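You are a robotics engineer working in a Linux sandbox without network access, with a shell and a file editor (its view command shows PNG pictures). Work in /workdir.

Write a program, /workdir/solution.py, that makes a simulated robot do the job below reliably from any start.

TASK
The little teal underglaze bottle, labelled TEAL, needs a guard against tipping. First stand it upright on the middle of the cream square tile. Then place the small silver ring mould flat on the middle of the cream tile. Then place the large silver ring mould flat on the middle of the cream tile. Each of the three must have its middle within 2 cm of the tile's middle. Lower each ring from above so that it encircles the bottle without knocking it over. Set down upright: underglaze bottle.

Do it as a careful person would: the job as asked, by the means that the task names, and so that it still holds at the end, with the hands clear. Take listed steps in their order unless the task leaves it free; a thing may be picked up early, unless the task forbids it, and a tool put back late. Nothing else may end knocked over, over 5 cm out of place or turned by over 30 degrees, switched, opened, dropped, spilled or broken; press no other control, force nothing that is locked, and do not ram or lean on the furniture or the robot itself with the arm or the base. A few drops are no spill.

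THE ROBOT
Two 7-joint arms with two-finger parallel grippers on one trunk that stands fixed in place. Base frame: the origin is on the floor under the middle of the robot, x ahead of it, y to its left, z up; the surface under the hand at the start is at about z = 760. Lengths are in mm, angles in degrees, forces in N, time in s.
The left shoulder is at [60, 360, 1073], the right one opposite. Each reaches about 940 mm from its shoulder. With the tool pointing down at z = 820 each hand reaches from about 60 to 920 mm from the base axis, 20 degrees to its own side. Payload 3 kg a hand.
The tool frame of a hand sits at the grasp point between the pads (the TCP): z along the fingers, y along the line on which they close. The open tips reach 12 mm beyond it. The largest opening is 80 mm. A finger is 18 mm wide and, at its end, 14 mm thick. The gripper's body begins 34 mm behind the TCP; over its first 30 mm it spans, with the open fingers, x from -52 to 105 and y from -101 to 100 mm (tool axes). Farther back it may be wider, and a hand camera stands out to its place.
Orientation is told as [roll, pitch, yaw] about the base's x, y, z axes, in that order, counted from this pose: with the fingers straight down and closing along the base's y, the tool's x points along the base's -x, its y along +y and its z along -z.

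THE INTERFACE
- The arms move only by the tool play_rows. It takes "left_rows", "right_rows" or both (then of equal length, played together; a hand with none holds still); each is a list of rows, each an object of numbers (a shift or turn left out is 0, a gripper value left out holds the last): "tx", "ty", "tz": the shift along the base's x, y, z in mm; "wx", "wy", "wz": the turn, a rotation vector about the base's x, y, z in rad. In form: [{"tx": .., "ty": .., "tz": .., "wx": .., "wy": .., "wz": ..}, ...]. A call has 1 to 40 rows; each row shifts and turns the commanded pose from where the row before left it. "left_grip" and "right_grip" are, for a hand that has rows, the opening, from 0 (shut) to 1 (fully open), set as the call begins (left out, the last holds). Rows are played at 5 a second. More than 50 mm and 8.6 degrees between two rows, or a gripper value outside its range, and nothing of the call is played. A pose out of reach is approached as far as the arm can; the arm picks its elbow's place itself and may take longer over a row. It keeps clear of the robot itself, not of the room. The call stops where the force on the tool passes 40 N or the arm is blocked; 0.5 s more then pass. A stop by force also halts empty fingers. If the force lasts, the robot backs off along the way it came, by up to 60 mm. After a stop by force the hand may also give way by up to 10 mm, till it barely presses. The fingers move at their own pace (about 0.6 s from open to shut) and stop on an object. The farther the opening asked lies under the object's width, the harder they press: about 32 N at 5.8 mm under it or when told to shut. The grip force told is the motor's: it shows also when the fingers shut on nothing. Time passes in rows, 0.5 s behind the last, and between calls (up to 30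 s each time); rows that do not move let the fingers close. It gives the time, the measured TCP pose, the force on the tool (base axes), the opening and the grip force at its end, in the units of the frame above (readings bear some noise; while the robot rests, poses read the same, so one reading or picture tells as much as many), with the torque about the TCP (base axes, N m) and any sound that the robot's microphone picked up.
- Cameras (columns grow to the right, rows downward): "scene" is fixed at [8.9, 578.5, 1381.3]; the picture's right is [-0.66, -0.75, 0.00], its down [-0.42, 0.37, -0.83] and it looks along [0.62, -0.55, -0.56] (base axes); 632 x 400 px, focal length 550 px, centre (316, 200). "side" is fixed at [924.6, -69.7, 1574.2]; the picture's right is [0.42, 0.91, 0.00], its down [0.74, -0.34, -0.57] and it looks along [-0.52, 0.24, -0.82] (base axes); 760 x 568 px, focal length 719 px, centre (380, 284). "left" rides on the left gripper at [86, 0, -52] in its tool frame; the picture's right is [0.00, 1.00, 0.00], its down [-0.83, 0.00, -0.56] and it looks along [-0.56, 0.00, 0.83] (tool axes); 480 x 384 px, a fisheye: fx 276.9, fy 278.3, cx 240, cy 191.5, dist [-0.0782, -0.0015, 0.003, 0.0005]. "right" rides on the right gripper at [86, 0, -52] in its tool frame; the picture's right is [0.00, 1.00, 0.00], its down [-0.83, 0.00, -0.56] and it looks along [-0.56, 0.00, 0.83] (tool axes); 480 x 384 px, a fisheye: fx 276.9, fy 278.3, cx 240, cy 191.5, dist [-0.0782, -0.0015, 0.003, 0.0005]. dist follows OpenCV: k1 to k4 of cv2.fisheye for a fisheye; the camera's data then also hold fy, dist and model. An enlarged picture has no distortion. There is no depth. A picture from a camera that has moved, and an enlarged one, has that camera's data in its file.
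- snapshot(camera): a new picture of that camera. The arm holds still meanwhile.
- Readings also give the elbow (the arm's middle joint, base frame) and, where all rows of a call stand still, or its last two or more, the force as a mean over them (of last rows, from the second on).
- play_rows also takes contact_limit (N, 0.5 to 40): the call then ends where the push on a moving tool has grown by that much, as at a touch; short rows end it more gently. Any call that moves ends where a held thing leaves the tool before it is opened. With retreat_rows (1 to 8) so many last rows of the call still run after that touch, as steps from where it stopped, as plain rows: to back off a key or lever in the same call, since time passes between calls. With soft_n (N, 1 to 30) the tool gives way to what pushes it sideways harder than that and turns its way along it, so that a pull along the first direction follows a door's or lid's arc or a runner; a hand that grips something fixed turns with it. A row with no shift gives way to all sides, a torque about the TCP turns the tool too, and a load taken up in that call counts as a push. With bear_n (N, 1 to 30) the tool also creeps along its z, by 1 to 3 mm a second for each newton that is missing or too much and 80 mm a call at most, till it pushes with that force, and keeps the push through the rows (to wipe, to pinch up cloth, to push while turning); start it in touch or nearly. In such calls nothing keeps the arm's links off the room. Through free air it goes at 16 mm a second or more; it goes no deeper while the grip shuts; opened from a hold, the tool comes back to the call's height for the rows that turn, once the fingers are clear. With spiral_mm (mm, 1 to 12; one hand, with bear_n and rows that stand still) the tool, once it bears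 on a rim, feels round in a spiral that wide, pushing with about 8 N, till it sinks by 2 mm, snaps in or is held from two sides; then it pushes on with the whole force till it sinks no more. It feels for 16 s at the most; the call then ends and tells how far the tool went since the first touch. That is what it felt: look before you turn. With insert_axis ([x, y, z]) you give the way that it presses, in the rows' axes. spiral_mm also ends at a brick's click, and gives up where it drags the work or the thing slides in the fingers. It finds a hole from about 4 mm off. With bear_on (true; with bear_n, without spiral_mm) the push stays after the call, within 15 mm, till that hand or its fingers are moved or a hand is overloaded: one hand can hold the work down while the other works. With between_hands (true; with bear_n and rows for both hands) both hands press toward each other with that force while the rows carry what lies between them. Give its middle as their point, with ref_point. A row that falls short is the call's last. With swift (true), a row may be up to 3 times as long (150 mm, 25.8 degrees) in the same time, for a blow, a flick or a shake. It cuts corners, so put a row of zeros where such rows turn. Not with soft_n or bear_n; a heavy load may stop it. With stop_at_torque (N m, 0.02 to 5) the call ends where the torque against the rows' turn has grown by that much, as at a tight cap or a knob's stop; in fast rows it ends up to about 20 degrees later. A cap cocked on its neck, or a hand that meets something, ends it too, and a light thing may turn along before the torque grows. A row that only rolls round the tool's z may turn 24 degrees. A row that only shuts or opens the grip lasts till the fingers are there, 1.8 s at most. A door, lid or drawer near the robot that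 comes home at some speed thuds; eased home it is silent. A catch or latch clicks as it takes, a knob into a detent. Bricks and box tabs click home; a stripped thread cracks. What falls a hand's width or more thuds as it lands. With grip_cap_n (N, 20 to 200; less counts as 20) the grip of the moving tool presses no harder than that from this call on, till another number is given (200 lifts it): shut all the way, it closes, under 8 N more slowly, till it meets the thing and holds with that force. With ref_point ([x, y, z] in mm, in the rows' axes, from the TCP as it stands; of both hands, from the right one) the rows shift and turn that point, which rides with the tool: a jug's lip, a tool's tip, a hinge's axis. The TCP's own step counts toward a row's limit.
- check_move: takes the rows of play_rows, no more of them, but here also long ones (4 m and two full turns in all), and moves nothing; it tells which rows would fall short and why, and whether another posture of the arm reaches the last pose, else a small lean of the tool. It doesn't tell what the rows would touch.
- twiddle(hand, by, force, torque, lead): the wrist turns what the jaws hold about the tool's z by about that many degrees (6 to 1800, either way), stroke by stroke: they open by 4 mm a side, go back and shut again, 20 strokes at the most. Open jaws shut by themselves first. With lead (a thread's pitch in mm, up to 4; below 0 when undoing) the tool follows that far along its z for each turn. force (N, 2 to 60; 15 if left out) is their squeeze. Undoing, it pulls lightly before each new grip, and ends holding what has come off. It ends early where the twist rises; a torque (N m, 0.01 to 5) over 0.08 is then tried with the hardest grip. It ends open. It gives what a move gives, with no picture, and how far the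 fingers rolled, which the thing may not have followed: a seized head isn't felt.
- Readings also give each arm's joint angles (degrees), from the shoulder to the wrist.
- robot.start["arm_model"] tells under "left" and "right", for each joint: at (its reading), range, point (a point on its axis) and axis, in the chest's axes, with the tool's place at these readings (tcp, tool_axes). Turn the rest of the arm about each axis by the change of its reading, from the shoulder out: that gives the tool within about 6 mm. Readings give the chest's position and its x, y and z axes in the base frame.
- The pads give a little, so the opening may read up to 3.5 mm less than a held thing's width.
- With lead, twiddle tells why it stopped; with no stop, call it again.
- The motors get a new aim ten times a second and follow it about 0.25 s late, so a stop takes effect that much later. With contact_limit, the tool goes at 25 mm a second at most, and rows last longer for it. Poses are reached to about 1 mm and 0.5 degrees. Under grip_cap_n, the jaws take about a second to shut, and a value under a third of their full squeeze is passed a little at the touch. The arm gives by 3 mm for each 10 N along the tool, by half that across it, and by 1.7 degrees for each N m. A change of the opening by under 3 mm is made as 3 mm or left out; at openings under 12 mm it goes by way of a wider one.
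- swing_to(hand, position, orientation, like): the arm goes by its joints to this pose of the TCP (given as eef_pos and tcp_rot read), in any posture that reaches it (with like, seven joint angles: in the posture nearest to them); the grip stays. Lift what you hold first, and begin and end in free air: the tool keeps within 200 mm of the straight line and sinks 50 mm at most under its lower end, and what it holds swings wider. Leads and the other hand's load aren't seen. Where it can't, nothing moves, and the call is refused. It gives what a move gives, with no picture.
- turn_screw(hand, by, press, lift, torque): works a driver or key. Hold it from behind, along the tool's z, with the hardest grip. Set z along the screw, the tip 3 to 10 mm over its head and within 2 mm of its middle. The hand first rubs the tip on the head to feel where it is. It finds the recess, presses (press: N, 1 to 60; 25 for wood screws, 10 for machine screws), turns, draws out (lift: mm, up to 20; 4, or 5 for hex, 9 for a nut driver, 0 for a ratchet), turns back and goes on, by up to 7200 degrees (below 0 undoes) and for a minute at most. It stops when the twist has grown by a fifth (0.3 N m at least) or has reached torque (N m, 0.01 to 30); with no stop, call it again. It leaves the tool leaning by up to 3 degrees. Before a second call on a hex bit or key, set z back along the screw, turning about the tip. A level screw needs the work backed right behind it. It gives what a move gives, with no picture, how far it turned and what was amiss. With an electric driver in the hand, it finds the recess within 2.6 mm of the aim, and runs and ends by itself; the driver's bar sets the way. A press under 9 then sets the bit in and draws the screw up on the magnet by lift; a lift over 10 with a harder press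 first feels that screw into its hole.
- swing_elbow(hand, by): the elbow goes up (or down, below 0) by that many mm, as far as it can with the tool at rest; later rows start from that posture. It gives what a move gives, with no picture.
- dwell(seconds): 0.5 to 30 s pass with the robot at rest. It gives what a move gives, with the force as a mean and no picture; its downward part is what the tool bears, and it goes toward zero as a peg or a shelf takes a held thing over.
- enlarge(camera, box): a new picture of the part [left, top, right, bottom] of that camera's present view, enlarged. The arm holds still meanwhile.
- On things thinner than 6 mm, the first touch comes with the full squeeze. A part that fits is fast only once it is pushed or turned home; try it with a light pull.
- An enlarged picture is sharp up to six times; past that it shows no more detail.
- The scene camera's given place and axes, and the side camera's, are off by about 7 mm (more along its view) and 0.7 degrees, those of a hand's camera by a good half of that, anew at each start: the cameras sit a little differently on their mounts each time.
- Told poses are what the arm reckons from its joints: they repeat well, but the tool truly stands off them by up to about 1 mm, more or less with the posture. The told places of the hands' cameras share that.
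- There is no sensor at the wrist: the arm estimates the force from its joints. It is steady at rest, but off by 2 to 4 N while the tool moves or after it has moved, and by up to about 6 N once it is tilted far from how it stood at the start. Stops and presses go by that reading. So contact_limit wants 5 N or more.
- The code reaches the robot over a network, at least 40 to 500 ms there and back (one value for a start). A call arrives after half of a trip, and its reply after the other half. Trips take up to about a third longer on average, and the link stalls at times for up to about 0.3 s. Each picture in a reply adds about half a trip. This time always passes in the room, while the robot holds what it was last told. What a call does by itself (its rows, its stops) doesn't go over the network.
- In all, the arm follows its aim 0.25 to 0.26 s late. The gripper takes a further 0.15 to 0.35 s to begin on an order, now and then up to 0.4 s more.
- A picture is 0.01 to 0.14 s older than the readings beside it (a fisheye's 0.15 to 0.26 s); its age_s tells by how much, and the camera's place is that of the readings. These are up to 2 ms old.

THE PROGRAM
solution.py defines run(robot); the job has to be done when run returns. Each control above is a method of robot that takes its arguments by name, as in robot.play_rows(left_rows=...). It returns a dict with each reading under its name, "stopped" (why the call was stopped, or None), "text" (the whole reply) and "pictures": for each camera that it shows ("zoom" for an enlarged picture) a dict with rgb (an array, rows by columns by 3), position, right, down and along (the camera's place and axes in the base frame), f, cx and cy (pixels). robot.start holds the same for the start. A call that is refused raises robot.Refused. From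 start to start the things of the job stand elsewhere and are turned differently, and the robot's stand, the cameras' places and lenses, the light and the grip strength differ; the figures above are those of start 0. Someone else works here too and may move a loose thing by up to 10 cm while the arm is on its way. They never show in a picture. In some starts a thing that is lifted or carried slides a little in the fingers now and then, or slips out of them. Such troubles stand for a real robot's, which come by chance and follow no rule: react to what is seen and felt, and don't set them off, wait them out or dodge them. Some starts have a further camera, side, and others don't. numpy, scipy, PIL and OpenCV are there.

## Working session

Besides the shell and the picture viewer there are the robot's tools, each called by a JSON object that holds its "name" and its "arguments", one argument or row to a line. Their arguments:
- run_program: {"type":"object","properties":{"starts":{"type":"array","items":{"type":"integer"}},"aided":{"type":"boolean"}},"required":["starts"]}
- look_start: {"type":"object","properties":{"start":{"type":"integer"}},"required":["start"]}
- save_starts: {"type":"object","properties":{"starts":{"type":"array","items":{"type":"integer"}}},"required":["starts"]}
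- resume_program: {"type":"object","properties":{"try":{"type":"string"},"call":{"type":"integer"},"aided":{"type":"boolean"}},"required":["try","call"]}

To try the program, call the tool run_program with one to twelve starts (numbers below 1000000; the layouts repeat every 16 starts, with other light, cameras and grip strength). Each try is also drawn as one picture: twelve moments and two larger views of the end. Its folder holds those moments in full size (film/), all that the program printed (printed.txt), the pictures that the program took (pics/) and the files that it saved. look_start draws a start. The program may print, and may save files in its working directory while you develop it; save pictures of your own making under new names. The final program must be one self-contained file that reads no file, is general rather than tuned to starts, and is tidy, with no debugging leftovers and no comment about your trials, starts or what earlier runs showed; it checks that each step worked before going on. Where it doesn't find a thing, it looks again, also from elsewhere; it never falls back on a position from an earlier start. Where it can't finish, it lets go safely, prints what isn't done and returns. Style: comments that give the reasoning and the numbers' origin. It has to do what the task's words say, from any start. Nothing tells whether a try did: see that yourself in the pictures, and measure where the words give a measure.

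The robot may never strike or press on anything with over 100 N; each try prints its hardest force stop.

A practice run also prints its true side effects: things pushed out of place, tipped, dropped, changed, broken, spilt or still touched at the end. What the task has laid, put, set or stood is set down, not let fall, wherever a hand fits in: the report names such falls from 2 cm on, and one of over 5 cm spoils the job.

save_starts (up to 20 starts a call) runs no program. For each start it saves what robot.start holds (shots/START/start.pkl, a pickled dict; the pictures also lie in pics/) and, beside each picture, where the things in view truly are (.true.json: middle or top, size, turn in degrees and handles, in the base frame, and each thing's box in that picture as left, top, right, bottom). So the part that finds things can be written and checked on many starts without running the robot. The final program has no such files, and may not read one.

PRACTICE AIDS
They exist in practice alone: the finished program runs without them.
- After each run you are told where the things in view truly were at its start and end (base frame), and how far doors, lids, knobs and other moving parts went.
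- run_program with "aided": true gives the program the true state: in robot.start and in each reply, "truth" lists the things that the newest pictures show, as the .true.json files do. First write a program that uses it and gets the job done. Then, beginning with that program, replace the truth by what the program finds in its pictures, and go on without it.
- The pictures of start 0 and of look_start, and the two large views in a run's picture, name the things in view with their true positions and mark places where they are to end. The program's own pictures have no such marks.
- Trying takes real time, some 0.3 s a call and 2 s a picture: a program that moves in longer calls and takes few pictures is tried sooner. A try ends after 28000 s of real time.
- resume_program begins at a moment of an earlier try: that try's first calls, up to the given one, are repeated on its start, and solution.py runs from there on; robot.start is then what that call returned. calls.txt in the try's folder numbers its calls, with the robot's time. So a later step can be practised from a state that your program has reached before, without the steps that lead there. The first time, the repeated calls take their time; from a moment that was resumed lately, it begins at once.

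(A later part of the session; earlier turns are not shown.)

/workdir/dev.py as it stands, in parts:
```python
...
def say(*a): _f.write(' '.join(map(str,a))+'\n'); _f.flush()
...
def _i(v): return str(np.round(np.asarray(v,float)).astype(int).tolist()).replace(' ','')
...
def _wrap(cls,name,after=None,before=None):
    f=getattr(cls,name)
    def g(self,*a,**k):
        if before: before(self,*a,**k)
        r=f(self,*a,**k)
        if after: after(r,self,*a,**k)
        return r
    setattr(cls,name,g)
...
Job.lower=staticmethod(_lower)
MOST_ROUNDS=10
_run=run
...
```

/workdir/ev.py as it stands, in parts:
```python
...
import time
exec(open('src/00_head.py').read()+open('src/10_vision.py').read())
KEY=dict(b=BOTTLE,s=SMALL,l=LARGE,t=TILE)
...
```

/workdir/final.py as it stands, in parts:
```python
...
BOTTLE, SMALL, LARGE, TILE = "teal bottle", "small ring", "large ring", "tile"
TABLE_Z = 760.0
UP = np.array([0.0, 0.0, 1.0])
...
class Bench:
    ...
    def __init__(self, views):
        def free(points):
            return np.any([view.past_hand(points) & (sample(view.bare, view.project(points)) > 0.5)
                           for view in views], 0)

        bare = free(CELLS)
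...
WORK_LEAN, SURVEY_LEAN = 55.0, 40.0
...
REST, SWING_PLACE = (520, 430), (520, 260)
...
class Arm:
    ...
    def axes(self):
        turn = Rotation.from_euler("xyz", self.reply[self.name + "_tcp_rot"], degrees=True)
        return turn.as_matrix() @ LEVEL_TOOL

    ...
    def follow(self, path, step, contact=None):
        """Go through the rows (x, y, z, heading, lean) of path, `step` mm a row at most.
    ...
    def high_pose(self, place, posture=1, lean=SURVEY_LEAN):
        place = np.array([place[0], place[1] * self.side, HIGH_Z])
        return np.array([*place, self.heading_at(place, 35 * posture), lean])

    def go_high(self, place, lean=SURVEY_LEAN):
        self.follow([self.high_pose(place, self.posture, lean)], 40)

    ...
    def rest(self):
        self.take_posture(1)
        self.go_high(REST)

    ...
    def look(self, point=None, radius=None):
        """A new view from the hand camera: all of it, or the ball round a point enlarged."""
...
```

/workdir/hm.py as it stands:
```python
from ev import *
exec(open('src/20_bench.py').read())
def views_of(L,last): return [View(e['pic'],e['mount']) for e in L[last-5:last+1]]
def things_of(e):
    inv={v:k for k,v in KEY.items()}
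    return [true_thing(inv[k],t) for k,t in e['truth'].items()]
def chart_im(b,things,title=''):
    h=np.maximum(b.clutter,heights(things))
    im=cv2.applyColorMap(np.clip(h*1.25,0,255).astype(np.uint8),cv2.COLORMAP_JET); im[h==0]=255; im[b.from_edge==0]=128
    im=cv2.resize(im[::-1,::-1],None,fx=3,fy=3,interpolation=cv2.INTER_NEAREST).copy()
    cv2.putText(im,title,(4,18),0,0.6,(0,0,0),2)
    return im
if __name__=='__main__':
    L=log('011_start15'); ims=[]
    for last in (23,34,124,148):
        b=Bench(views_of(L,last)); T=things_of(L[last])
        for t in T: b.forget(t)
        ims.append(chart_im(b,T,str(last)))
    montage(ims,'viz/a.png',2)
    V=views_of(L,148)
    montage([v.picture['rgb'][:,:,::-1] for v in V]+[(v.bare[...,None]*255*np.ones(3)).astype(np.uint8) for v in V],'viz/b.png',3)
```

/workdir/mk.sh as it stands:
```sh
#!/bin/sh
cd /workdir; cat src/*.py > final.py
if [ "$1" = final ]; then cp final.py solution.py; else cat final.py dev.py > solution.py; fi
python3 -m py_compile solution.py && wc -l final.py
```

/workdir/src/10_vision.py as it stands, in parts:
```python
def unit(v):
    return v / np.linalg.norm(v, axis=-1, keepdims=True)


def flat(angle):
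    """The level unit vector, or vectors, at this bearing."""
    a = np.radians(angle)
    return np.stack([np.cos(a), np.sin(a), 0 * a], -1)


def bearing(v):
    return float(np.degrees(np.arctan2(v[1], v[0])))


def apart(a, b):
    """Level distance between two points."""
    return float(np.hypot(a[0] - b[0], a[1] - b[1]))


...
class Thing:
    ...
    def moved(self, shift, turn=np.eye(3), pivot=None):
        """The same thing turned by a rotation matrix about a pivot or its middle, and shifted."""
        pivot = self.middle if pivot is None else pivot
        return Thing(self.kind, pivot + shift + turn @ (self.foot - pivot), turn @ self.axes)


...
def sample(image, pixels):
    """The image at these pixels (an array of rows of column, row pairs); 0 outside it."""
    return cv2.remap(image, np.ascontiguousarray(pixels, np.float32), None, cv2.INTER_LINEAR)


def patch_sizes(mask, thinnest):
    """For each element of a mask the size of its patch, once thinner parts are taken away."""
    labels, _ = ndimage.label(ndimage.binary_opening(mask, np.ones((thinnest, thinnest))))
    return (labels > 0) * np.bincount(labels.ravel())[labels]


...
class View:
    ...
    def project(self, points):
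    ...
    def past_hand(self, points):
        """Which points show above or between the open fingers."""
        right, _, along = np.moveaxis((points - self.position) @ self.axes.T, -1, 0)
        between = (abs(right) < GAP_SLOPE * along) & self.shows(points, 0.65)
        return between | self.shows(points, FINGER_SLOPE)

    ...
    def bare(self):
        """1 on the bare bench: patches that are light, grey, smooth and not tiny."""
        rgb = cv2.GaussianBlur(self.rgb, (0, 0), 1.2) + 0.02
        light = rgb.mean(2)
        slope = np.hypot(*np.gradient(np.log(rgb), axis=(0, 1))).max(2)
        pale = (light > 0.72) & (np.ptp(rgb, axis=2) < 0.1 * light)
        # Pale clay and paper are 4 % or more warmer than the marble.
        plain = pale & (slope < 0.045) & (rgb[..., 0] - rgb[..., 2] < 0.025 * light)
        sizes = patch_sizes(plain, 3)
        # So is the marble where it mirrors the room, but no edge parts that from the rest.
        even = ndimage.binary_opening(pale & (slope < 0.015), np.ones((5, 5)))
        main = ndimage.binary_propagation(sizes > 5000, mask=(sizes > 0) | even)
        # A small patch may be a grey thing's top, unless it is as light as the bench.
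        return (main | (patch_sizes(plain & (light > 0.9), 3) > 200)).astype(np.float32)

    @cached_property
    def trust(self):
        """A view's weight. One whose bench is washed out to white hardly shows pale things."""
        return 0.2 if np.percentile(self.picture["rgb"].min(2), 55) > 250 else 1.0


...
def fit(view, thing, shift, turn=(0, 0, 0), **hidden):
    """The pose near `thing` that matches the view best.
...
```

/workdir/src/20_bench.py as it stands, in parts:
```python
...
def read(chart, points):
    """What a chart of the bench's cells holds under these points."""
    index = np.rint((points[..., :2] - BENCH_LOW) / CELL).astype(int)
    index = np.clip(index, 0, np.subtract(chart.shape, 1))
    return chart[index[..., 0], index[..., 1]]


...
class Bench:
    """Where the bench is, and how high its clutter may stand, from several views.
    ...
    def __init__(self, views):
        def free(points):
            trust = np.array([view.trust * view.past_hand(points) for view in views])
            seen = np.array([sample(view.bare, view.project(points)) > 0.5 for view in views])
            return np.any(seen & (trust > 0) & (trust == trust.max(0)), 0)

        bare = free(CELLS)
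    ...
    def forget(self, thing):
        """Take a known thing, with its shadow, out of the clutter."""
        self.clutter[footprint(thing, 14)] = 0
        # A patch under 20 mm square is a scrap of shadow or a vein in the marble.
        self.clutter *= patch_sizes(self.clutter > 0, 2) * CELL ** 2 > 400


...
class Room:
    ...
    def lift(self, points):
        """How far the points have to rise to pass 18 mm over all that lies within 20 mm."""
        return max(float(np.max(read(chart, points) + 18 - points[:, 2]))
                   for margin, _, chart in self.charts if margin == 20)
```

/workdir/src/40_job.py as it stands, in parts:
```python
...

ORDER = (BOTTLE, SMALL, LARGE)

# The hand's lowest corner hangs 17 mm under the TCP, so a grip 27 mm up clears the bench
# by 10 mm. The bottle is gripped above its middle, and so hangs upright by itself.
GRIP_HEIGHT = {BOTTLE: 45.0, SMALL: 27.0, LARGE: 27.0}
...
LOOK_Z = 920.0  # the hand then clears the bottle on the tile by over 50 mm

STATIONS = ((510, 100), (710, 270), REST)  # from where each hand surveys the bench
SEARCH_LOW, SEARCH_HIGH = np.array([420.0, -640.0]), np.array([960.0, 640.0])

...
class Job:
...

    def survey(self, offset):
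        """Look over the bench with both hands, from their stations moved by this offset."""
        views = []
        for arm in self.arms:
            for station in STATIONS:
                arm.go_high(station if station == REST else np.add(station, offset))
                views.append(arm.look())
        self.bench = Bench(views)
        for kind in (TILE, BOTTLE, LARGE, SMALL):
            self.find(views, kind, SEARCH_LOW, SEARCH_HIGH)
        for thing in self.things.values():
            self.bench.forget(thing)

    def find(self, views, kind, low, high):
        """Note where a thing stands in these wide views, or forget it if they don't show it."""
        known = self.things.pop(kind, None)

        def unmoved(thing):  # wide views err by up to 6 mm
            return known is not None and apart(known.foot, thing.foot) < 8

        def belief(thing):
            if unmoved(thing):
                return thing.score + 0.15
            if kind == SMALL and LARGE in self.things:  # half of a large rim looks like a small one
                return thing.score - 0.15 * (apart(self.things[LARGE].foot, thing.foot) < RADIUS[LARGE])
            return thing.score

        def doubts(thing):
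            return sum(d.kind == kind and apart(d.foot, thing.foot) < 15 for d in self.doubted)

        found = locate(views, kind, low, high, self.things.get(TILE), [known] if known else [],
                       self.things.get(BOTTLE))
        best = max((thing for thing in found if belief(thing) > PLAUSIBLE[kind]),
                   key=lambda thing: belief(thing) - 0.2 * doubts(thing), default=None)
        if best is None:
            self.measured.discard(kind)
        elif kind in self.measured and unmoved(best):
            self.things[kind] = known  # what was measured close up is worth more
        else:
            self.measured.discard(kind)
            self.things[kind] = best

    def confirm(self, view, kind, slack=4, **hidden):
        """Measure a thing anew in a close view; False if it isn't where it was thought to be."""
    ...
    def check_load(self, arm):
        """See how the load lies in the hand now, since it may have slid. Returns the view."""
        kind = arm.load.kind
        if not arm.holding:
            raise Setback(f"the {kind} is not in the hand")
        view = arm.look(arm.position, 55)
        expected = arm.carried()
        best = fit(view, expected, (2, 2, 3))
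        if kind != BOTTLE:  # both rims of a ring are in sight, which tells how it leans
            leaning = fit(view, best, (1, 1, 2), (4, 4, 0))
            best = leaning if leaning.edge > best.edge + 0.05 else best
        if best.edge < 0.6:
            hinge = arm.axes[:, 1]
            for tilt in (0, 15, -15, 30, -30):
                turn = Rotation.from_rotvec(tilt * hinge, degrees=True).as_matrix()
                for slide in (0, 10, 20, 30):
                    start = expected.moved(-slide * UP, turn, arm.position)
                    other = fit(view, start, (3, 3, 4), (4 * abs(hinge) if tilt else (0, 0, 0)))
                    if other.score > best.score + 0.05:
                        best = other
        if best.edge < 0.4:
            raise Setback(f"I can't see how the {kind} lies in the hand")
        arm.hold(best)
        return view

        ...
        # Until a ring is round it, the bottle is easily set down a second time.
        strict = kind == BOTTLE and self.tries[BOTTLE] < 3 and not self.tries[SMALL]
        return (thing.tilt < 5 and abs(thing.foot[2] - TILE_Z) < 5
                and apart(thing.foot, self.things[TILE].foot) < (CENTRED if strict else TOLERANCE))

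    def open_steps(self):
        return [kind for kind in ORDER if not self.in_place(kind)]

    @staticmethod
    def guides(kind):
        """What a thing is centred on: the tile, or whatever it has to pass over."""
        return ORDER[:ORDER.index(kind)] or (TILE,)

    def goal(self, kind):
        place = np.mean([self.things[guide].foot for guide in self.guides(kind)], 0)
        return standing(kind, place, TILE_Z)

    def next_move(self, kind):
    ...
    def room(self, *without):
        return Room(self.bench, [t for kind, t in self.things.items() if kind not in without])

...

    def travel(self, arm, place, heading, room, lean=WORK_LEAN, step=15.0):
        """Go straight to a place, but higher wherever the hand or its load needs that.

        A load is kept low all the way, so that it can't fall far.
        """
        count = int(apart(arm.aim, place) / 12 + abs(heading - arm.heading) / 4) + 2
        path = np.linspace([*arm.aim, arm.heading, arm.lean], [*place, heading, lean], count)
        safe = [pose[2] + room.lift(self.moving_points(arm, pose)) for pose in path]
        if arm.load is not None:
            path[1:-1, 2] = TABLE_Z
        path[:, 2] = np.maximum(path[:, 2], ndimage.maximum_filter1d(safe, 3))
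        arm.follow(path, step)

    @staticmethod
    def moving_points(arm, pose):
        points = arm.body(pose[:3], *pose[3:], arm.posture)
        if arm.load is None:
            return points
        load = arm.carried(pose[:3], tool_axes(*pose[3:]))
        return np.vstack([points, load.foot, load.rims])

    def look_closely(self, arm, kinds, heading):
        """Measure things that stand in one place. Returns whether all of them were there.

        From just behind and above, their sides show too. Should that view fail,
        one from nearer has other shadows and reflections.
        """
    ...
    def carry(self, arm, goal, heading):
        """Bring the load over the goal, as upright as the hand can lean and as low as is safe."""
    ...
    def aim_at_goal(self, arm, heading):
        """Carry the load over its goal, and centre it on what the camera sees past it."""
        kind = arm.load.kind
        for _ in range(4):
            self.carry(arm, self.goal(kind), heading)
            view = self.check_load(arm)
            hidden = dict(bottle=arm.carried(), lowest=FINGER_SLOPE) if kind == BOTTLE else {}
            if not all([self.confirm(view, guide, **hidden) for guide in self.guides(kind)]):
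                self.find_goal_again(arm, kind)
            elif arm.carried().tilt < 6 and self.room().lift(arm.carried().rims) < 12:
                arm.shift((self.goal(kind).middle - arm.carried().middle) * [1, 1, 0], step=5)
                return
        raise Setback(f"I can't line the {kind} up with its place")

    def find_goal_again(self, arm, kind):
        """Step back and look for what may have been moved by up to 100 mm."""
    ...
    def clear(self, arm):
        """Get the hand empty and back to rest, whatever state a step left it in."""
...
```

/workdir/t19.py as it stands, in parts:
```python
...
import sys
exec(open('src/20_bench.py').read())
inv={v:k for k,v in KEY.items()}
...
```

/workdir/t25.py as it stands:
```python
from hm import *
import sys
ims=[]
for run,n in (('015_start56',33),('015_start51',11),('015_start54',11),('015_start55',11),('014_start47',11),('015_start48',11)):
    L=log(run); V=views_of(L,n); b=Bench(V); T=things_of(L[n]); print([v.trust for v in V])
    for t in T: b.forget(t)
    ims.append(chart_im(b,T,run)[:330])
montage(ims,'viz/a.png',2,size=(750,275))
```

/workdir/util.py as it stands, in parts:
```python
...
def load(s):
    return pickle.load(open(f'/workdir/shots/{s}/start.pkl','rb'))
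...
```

View /workdir/viz/a.png

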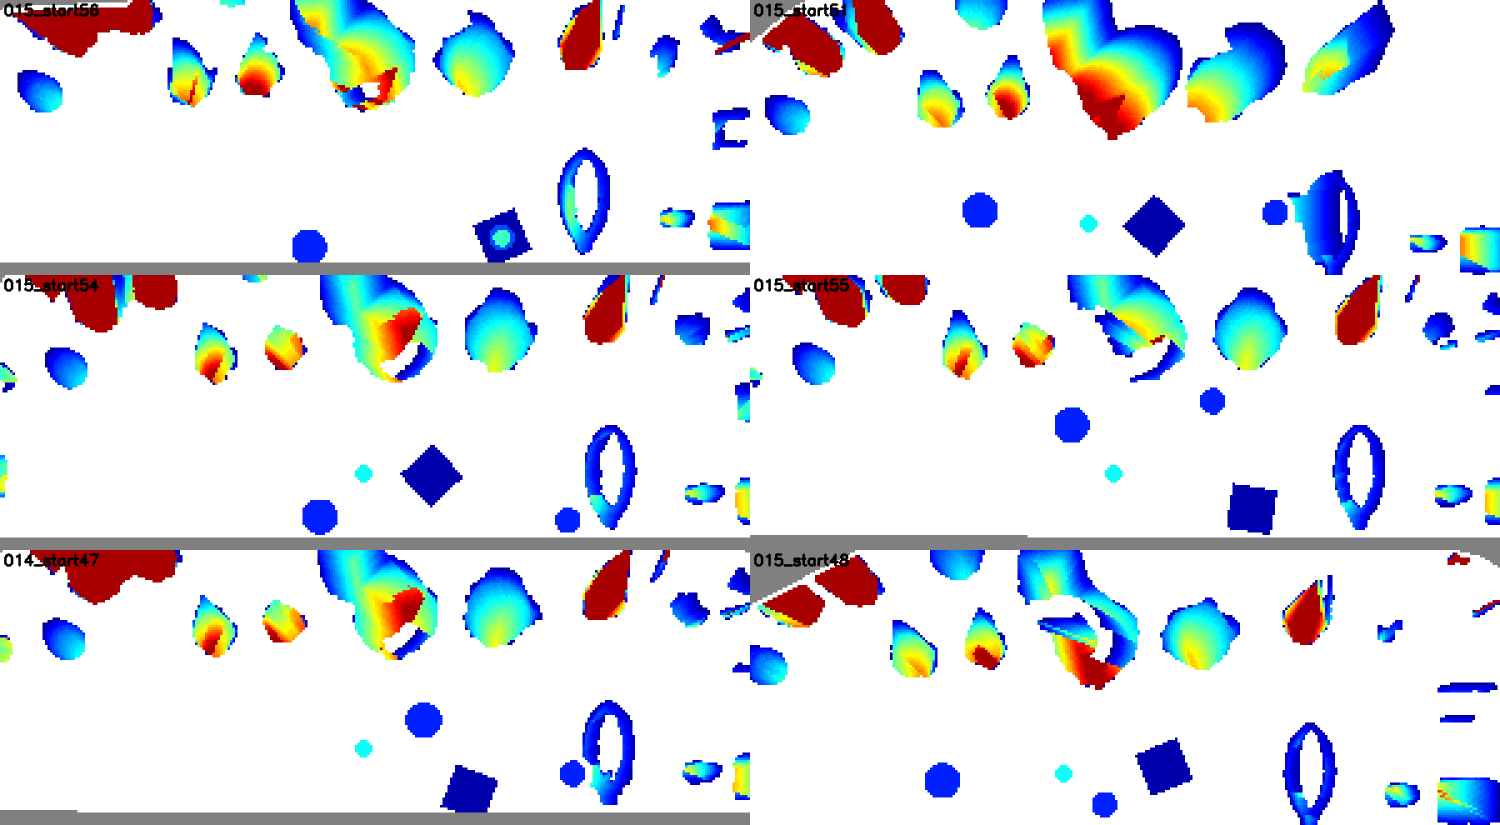

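```bash
cd /workdir && cp src/10_vision.py /tmp/10.bak && cp src/20_bench.py /tmp/20.bak && python3 - <<'E'
s=open('src/10_vision.py').read()
def rep(a,b):
    global s
    assert s.count(a)==1,a
    s=s.replace(a,b)
rep('''        sizes = patch_sizes(plain, 3)
        # So is the marble where it mirrors the room, but no edge parts that from the rest.
        even = ndimage.binary_opening(pale & (slope < 0.015), np.ones((5, 5)))
        main = ndimage.binary_propagation(sizes > 5000, mask=(sizes > 0) | even)
        # A small patch may be a grey thing's top, unless it is as light as the bench.
        return (main | (patch_sizes(plain & (light > 0.9), 3) > 200)).astype(np.float32)
''','''        # So is the marble where it mirrors the room, but no edge parts that from the rest.
        # A wide brush keeps the bench from running on into a pale thing through a faint edge.
        brush = 7 if self.trust == 1 else 15
        return (patch_sizes(plain | pale & (slope < 0.015), brush) > 5000).astype(np.float32)
''')
open('src/10_vision.py','w').write(s)
s=open('src/20_bench.py').read()
rep('''            trust = np.array([view.trust * view.past_hand(points) for view in views])
            seen = np.array([sample(view.bare, view.project(points)) > 0.5 for view in views])
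            return np.any(seen & (trust > 0) & (trust == trust.max(0)), 0)
''','''            return np.any([view.past_hand(points) & (sample(view.bare, view.project(points)) > 0.5)
                           for view in views], 0)
''')
open('src/20_bench.py','w').write(s)
E
python3 t25.py >/dev/null
```

```text
(no output)
```

View /workdir/viz/a.png

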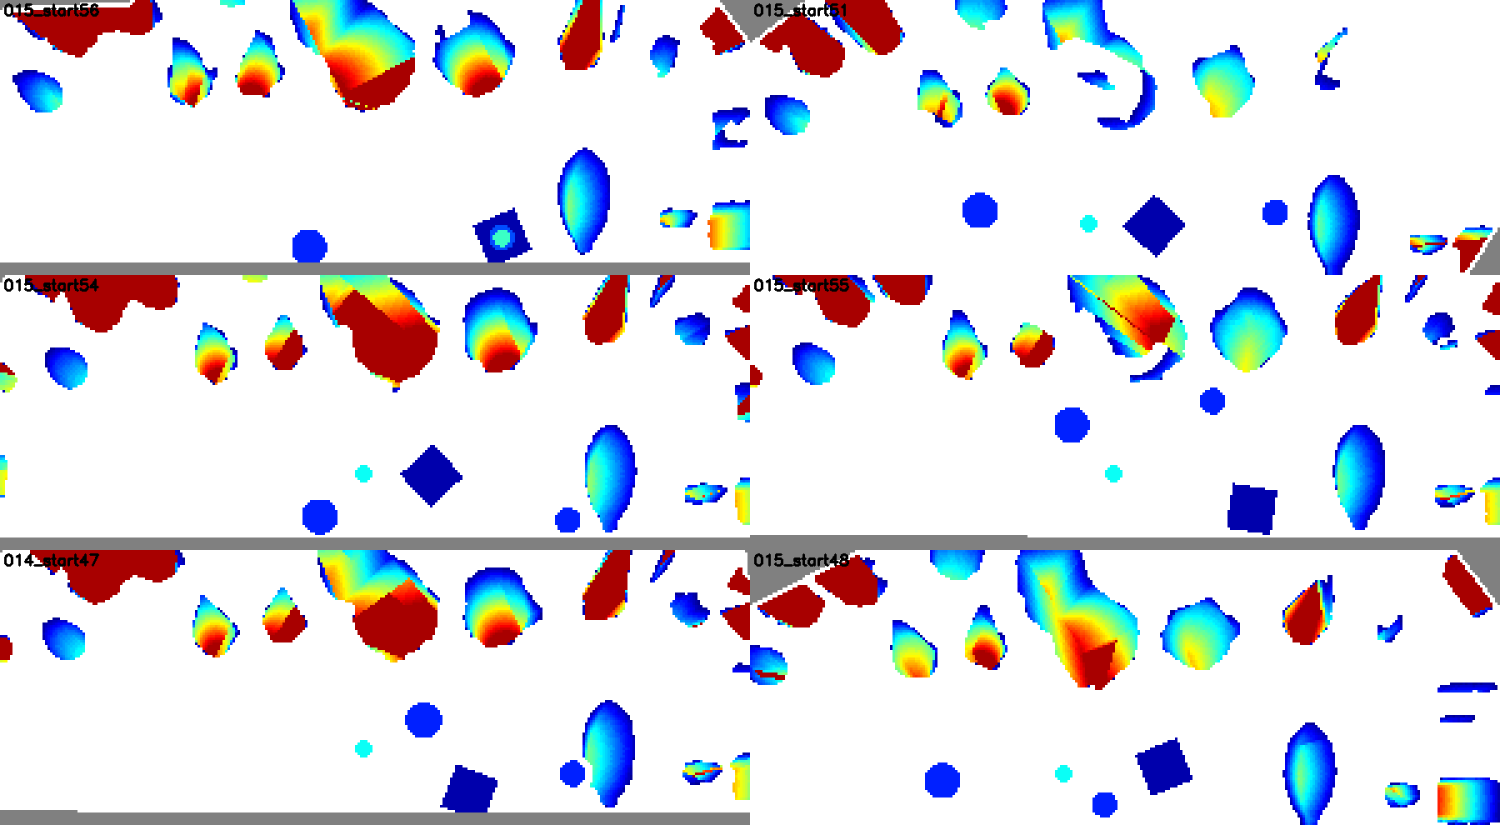

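```bash
cd /workdir && cp /tmp/10.bak src/10_vision.py && cp /tmp/20.bak src/20_bench.py && python3 - <<'E'
s=open('src/40_job.py').read()
def rep(a,b):
    global s
    assert s.count(a)==1,a
    s=s.replace(a,b)
rep('''STATIONS = ((510, 100), (710, 270), REST)  # from where each hand surveys the bench
''','''# From where each hand surveys the bench. One place lies across the middle, so that
# either camera can stand in for the other.
STATIONS = ((510, 120), (560, -130), (710, 270))
LOW_STATIONS = ((530, 60), (680, 60), (680, 280), (530, 280))
''')
a=s.index('    def survey('); b=s.index('    def find(')
s=s[:a]+'''    def survey(self, offset):
        """Look over the bench with both hands, from their stations moved by this offset."""
        views = []
        for arm in self.arms:
            for station in (*np.add(STATIONS, offset), REST):
                arm.go_high(station)
                views.append(arm.look())
        self.bench = Bench(views)
        for kind in KINDS:
            self.find(views, kind, SEARCH_LOW, SEARCH_HIGH)
        missing = [kind for kind in KINDS if kind not in self.things]
        if missing:  # from nearer, things show larger and less dark floor sways the exposure
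            views = [view for arm in self.arms for view in self.look_low(arm, offset)]
            for kind in missing:
                self.find(views, kind, SEARCH_LOW, SEARCH_HIGH)
        for thing in self.things.values():
            self.bench.forget(thing)

    def look_low(self, arm, offset):
        views = []
        for station in np.add(LOW_STATIONS, offset):
            *place, heading, lean = arm.high_pose(station)
            self.travel(arm, [*place[:2], LOOK_Z], heading, self.room(), lean, step=35)
            views.append(arm.look())
        self.clear(arm)
        return views

'''+s[b:]
rep('''ORDER = (BOTTLE, SMALL, LARGE)
''','''ORDER = (BOTTLE, SMALL, LARGE)
KINDS = (TILE, BOTTLE, LARGE, SMALL)  # each helps to find the next: it bears, hides or mimics it
''')
rep('''        if best.edge < 0.6:
            hinge = arm.axes[:, 1]
            for tilt in (0, 15, -15, 30, -30):
                turn = Rotation.from_rotvec(tilt * hinge, degrees=True).as_matrix()
                for slide in (0, 10, 20, 30):
                    start = expected.moved(-slide * UP, turn, arm.position)
                    other = fit(view, start, (3, 3, 4), (4 * abs(hinge) if tilt else (0, 0, 0)))
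                    if other.score > best.score + 0.05:
                        best = other
''','''        # Only the bottle's cap shows from here, which hardly tells a tilt: try plain slides first.
        hinge = arm.axes[:, 1]
        for tilt in (0, 15, -15, 30, -30):
            if best.edge > 0.6:
                break
            turn = Rotation.from_rotvec(tilt * hinge, degrees=True).as_matrix()
            for slide in range(0, 50, 8):
                start = expected.moved(-slide * UP, turn, arm.position)
                other = fit(view, start, (3, 3, 4), (4 * abs(hinge) if tilt else (0, 0, 0)))
                if other.edge > best.edge + (0.05 if tilt else 0):
                    best = other
''')
rep('''        kind = arm.load.kind
        for _ in range(4):
            self.carry(arm, self.goal(kind), heading)
''','''        kind = arm.load.kind
        for attempt in range(4):
            self.carry(arm, self.goal(kind), heading)
''')
rep('''            if not all([self.confirm(view, guide, **hidden) for guide in self.guides(kind)]):
                self.find_goal_again(arm, kind)
''','''            seen = all([self.confirm(view, guide, **hidden) for guide in self.guides(kind)])
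            # Hand and bottle may hide most of the tile; a look from a step back then has to do.
            if not seen and (kind != BOTTLE or attempt == 0):
                self.find_goal_again(arm, kind)
''')
a=s.index('    def travel('); b=s.index('    @staticmethod\n    def moving_points')
s=s[:a]+'''    def travel(self, arm, place, heading, room, lean=WORK_LEAN, step=15.0):
        """Go to a place, but higher wherever the hand or its load needs that.

        A load must not be able to fall far. So it is kept low all the way, on a
        path that bows round other things and away from the bench's edge.
        """
        length = apart(arm.aim, place)
        count = int(length / 12 + abs(heading - arm.heading) / 4) + 2
        sideways = np.outer(np.sin(np.linspace(0, np.pi, count)),
                            flat(bearing(np.subtract(place, arm.aim)) + 90))

        def bowed(bow):
            path = np.linspace([*arm.aim, arm.heading, arm.lean], [*place, heading, lean], count)
            path[:, :3] += bow * sideways
            safe = [pose[2] + room.lift(self.moving_points(arm, pose)) for pose in path]
            if arm.load is not None:
                path[1:-1, 2] = TABLE_Z
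            path[:, 2] = np.maximum(path[:, 2], ndimage.maximum_filter1d(safe, 3))
            near_edge = np.maximum(90 - read(self.bench.from_edge, path), 0)
            stretch = max(apart(pose, arm.shoulder) for pose in path)
            return np.mean(path[:, 2] + near_edge) + abs(bow) / 20 + max(stretch - 780, 0), path

        bows = [0] if arm.load is None else [bow for bow in range(-90, 91, 30) if abs(bow) <= length / 3]
        arm.follow(min(map(bowed, bows), key=lambda option: option[0])[1], step)

'''+s[b:]
open('src/40_job.py','w').write(s)
s=open('dev.py').read()
rep('''MOST_ROUNDS=10''','''def _fo(a,path,step,contact=None):
    if a.load is not None and len(path)>8:
        p=np.array(path); z=p[:,2]-TABLE_Z-GRIP_HEIGHT[a.load.kind]; d=unit(p[-1,:2]-p[0,:2]); bow=(p[:,:2]-p[0,:2])@[-d[1],d[0]]
        say('   carry',_i(z[::max(1,len(z)//12)]),'max',round(z.max()),'bow',round(bow[len(bow)//2]))
_wrap(Arm,'follow',None,_fo)
MOST_ROUNDS=10''')
open('dev.py','w').write(s)
E
./mk.sh
```

```text
1313 final.py
```

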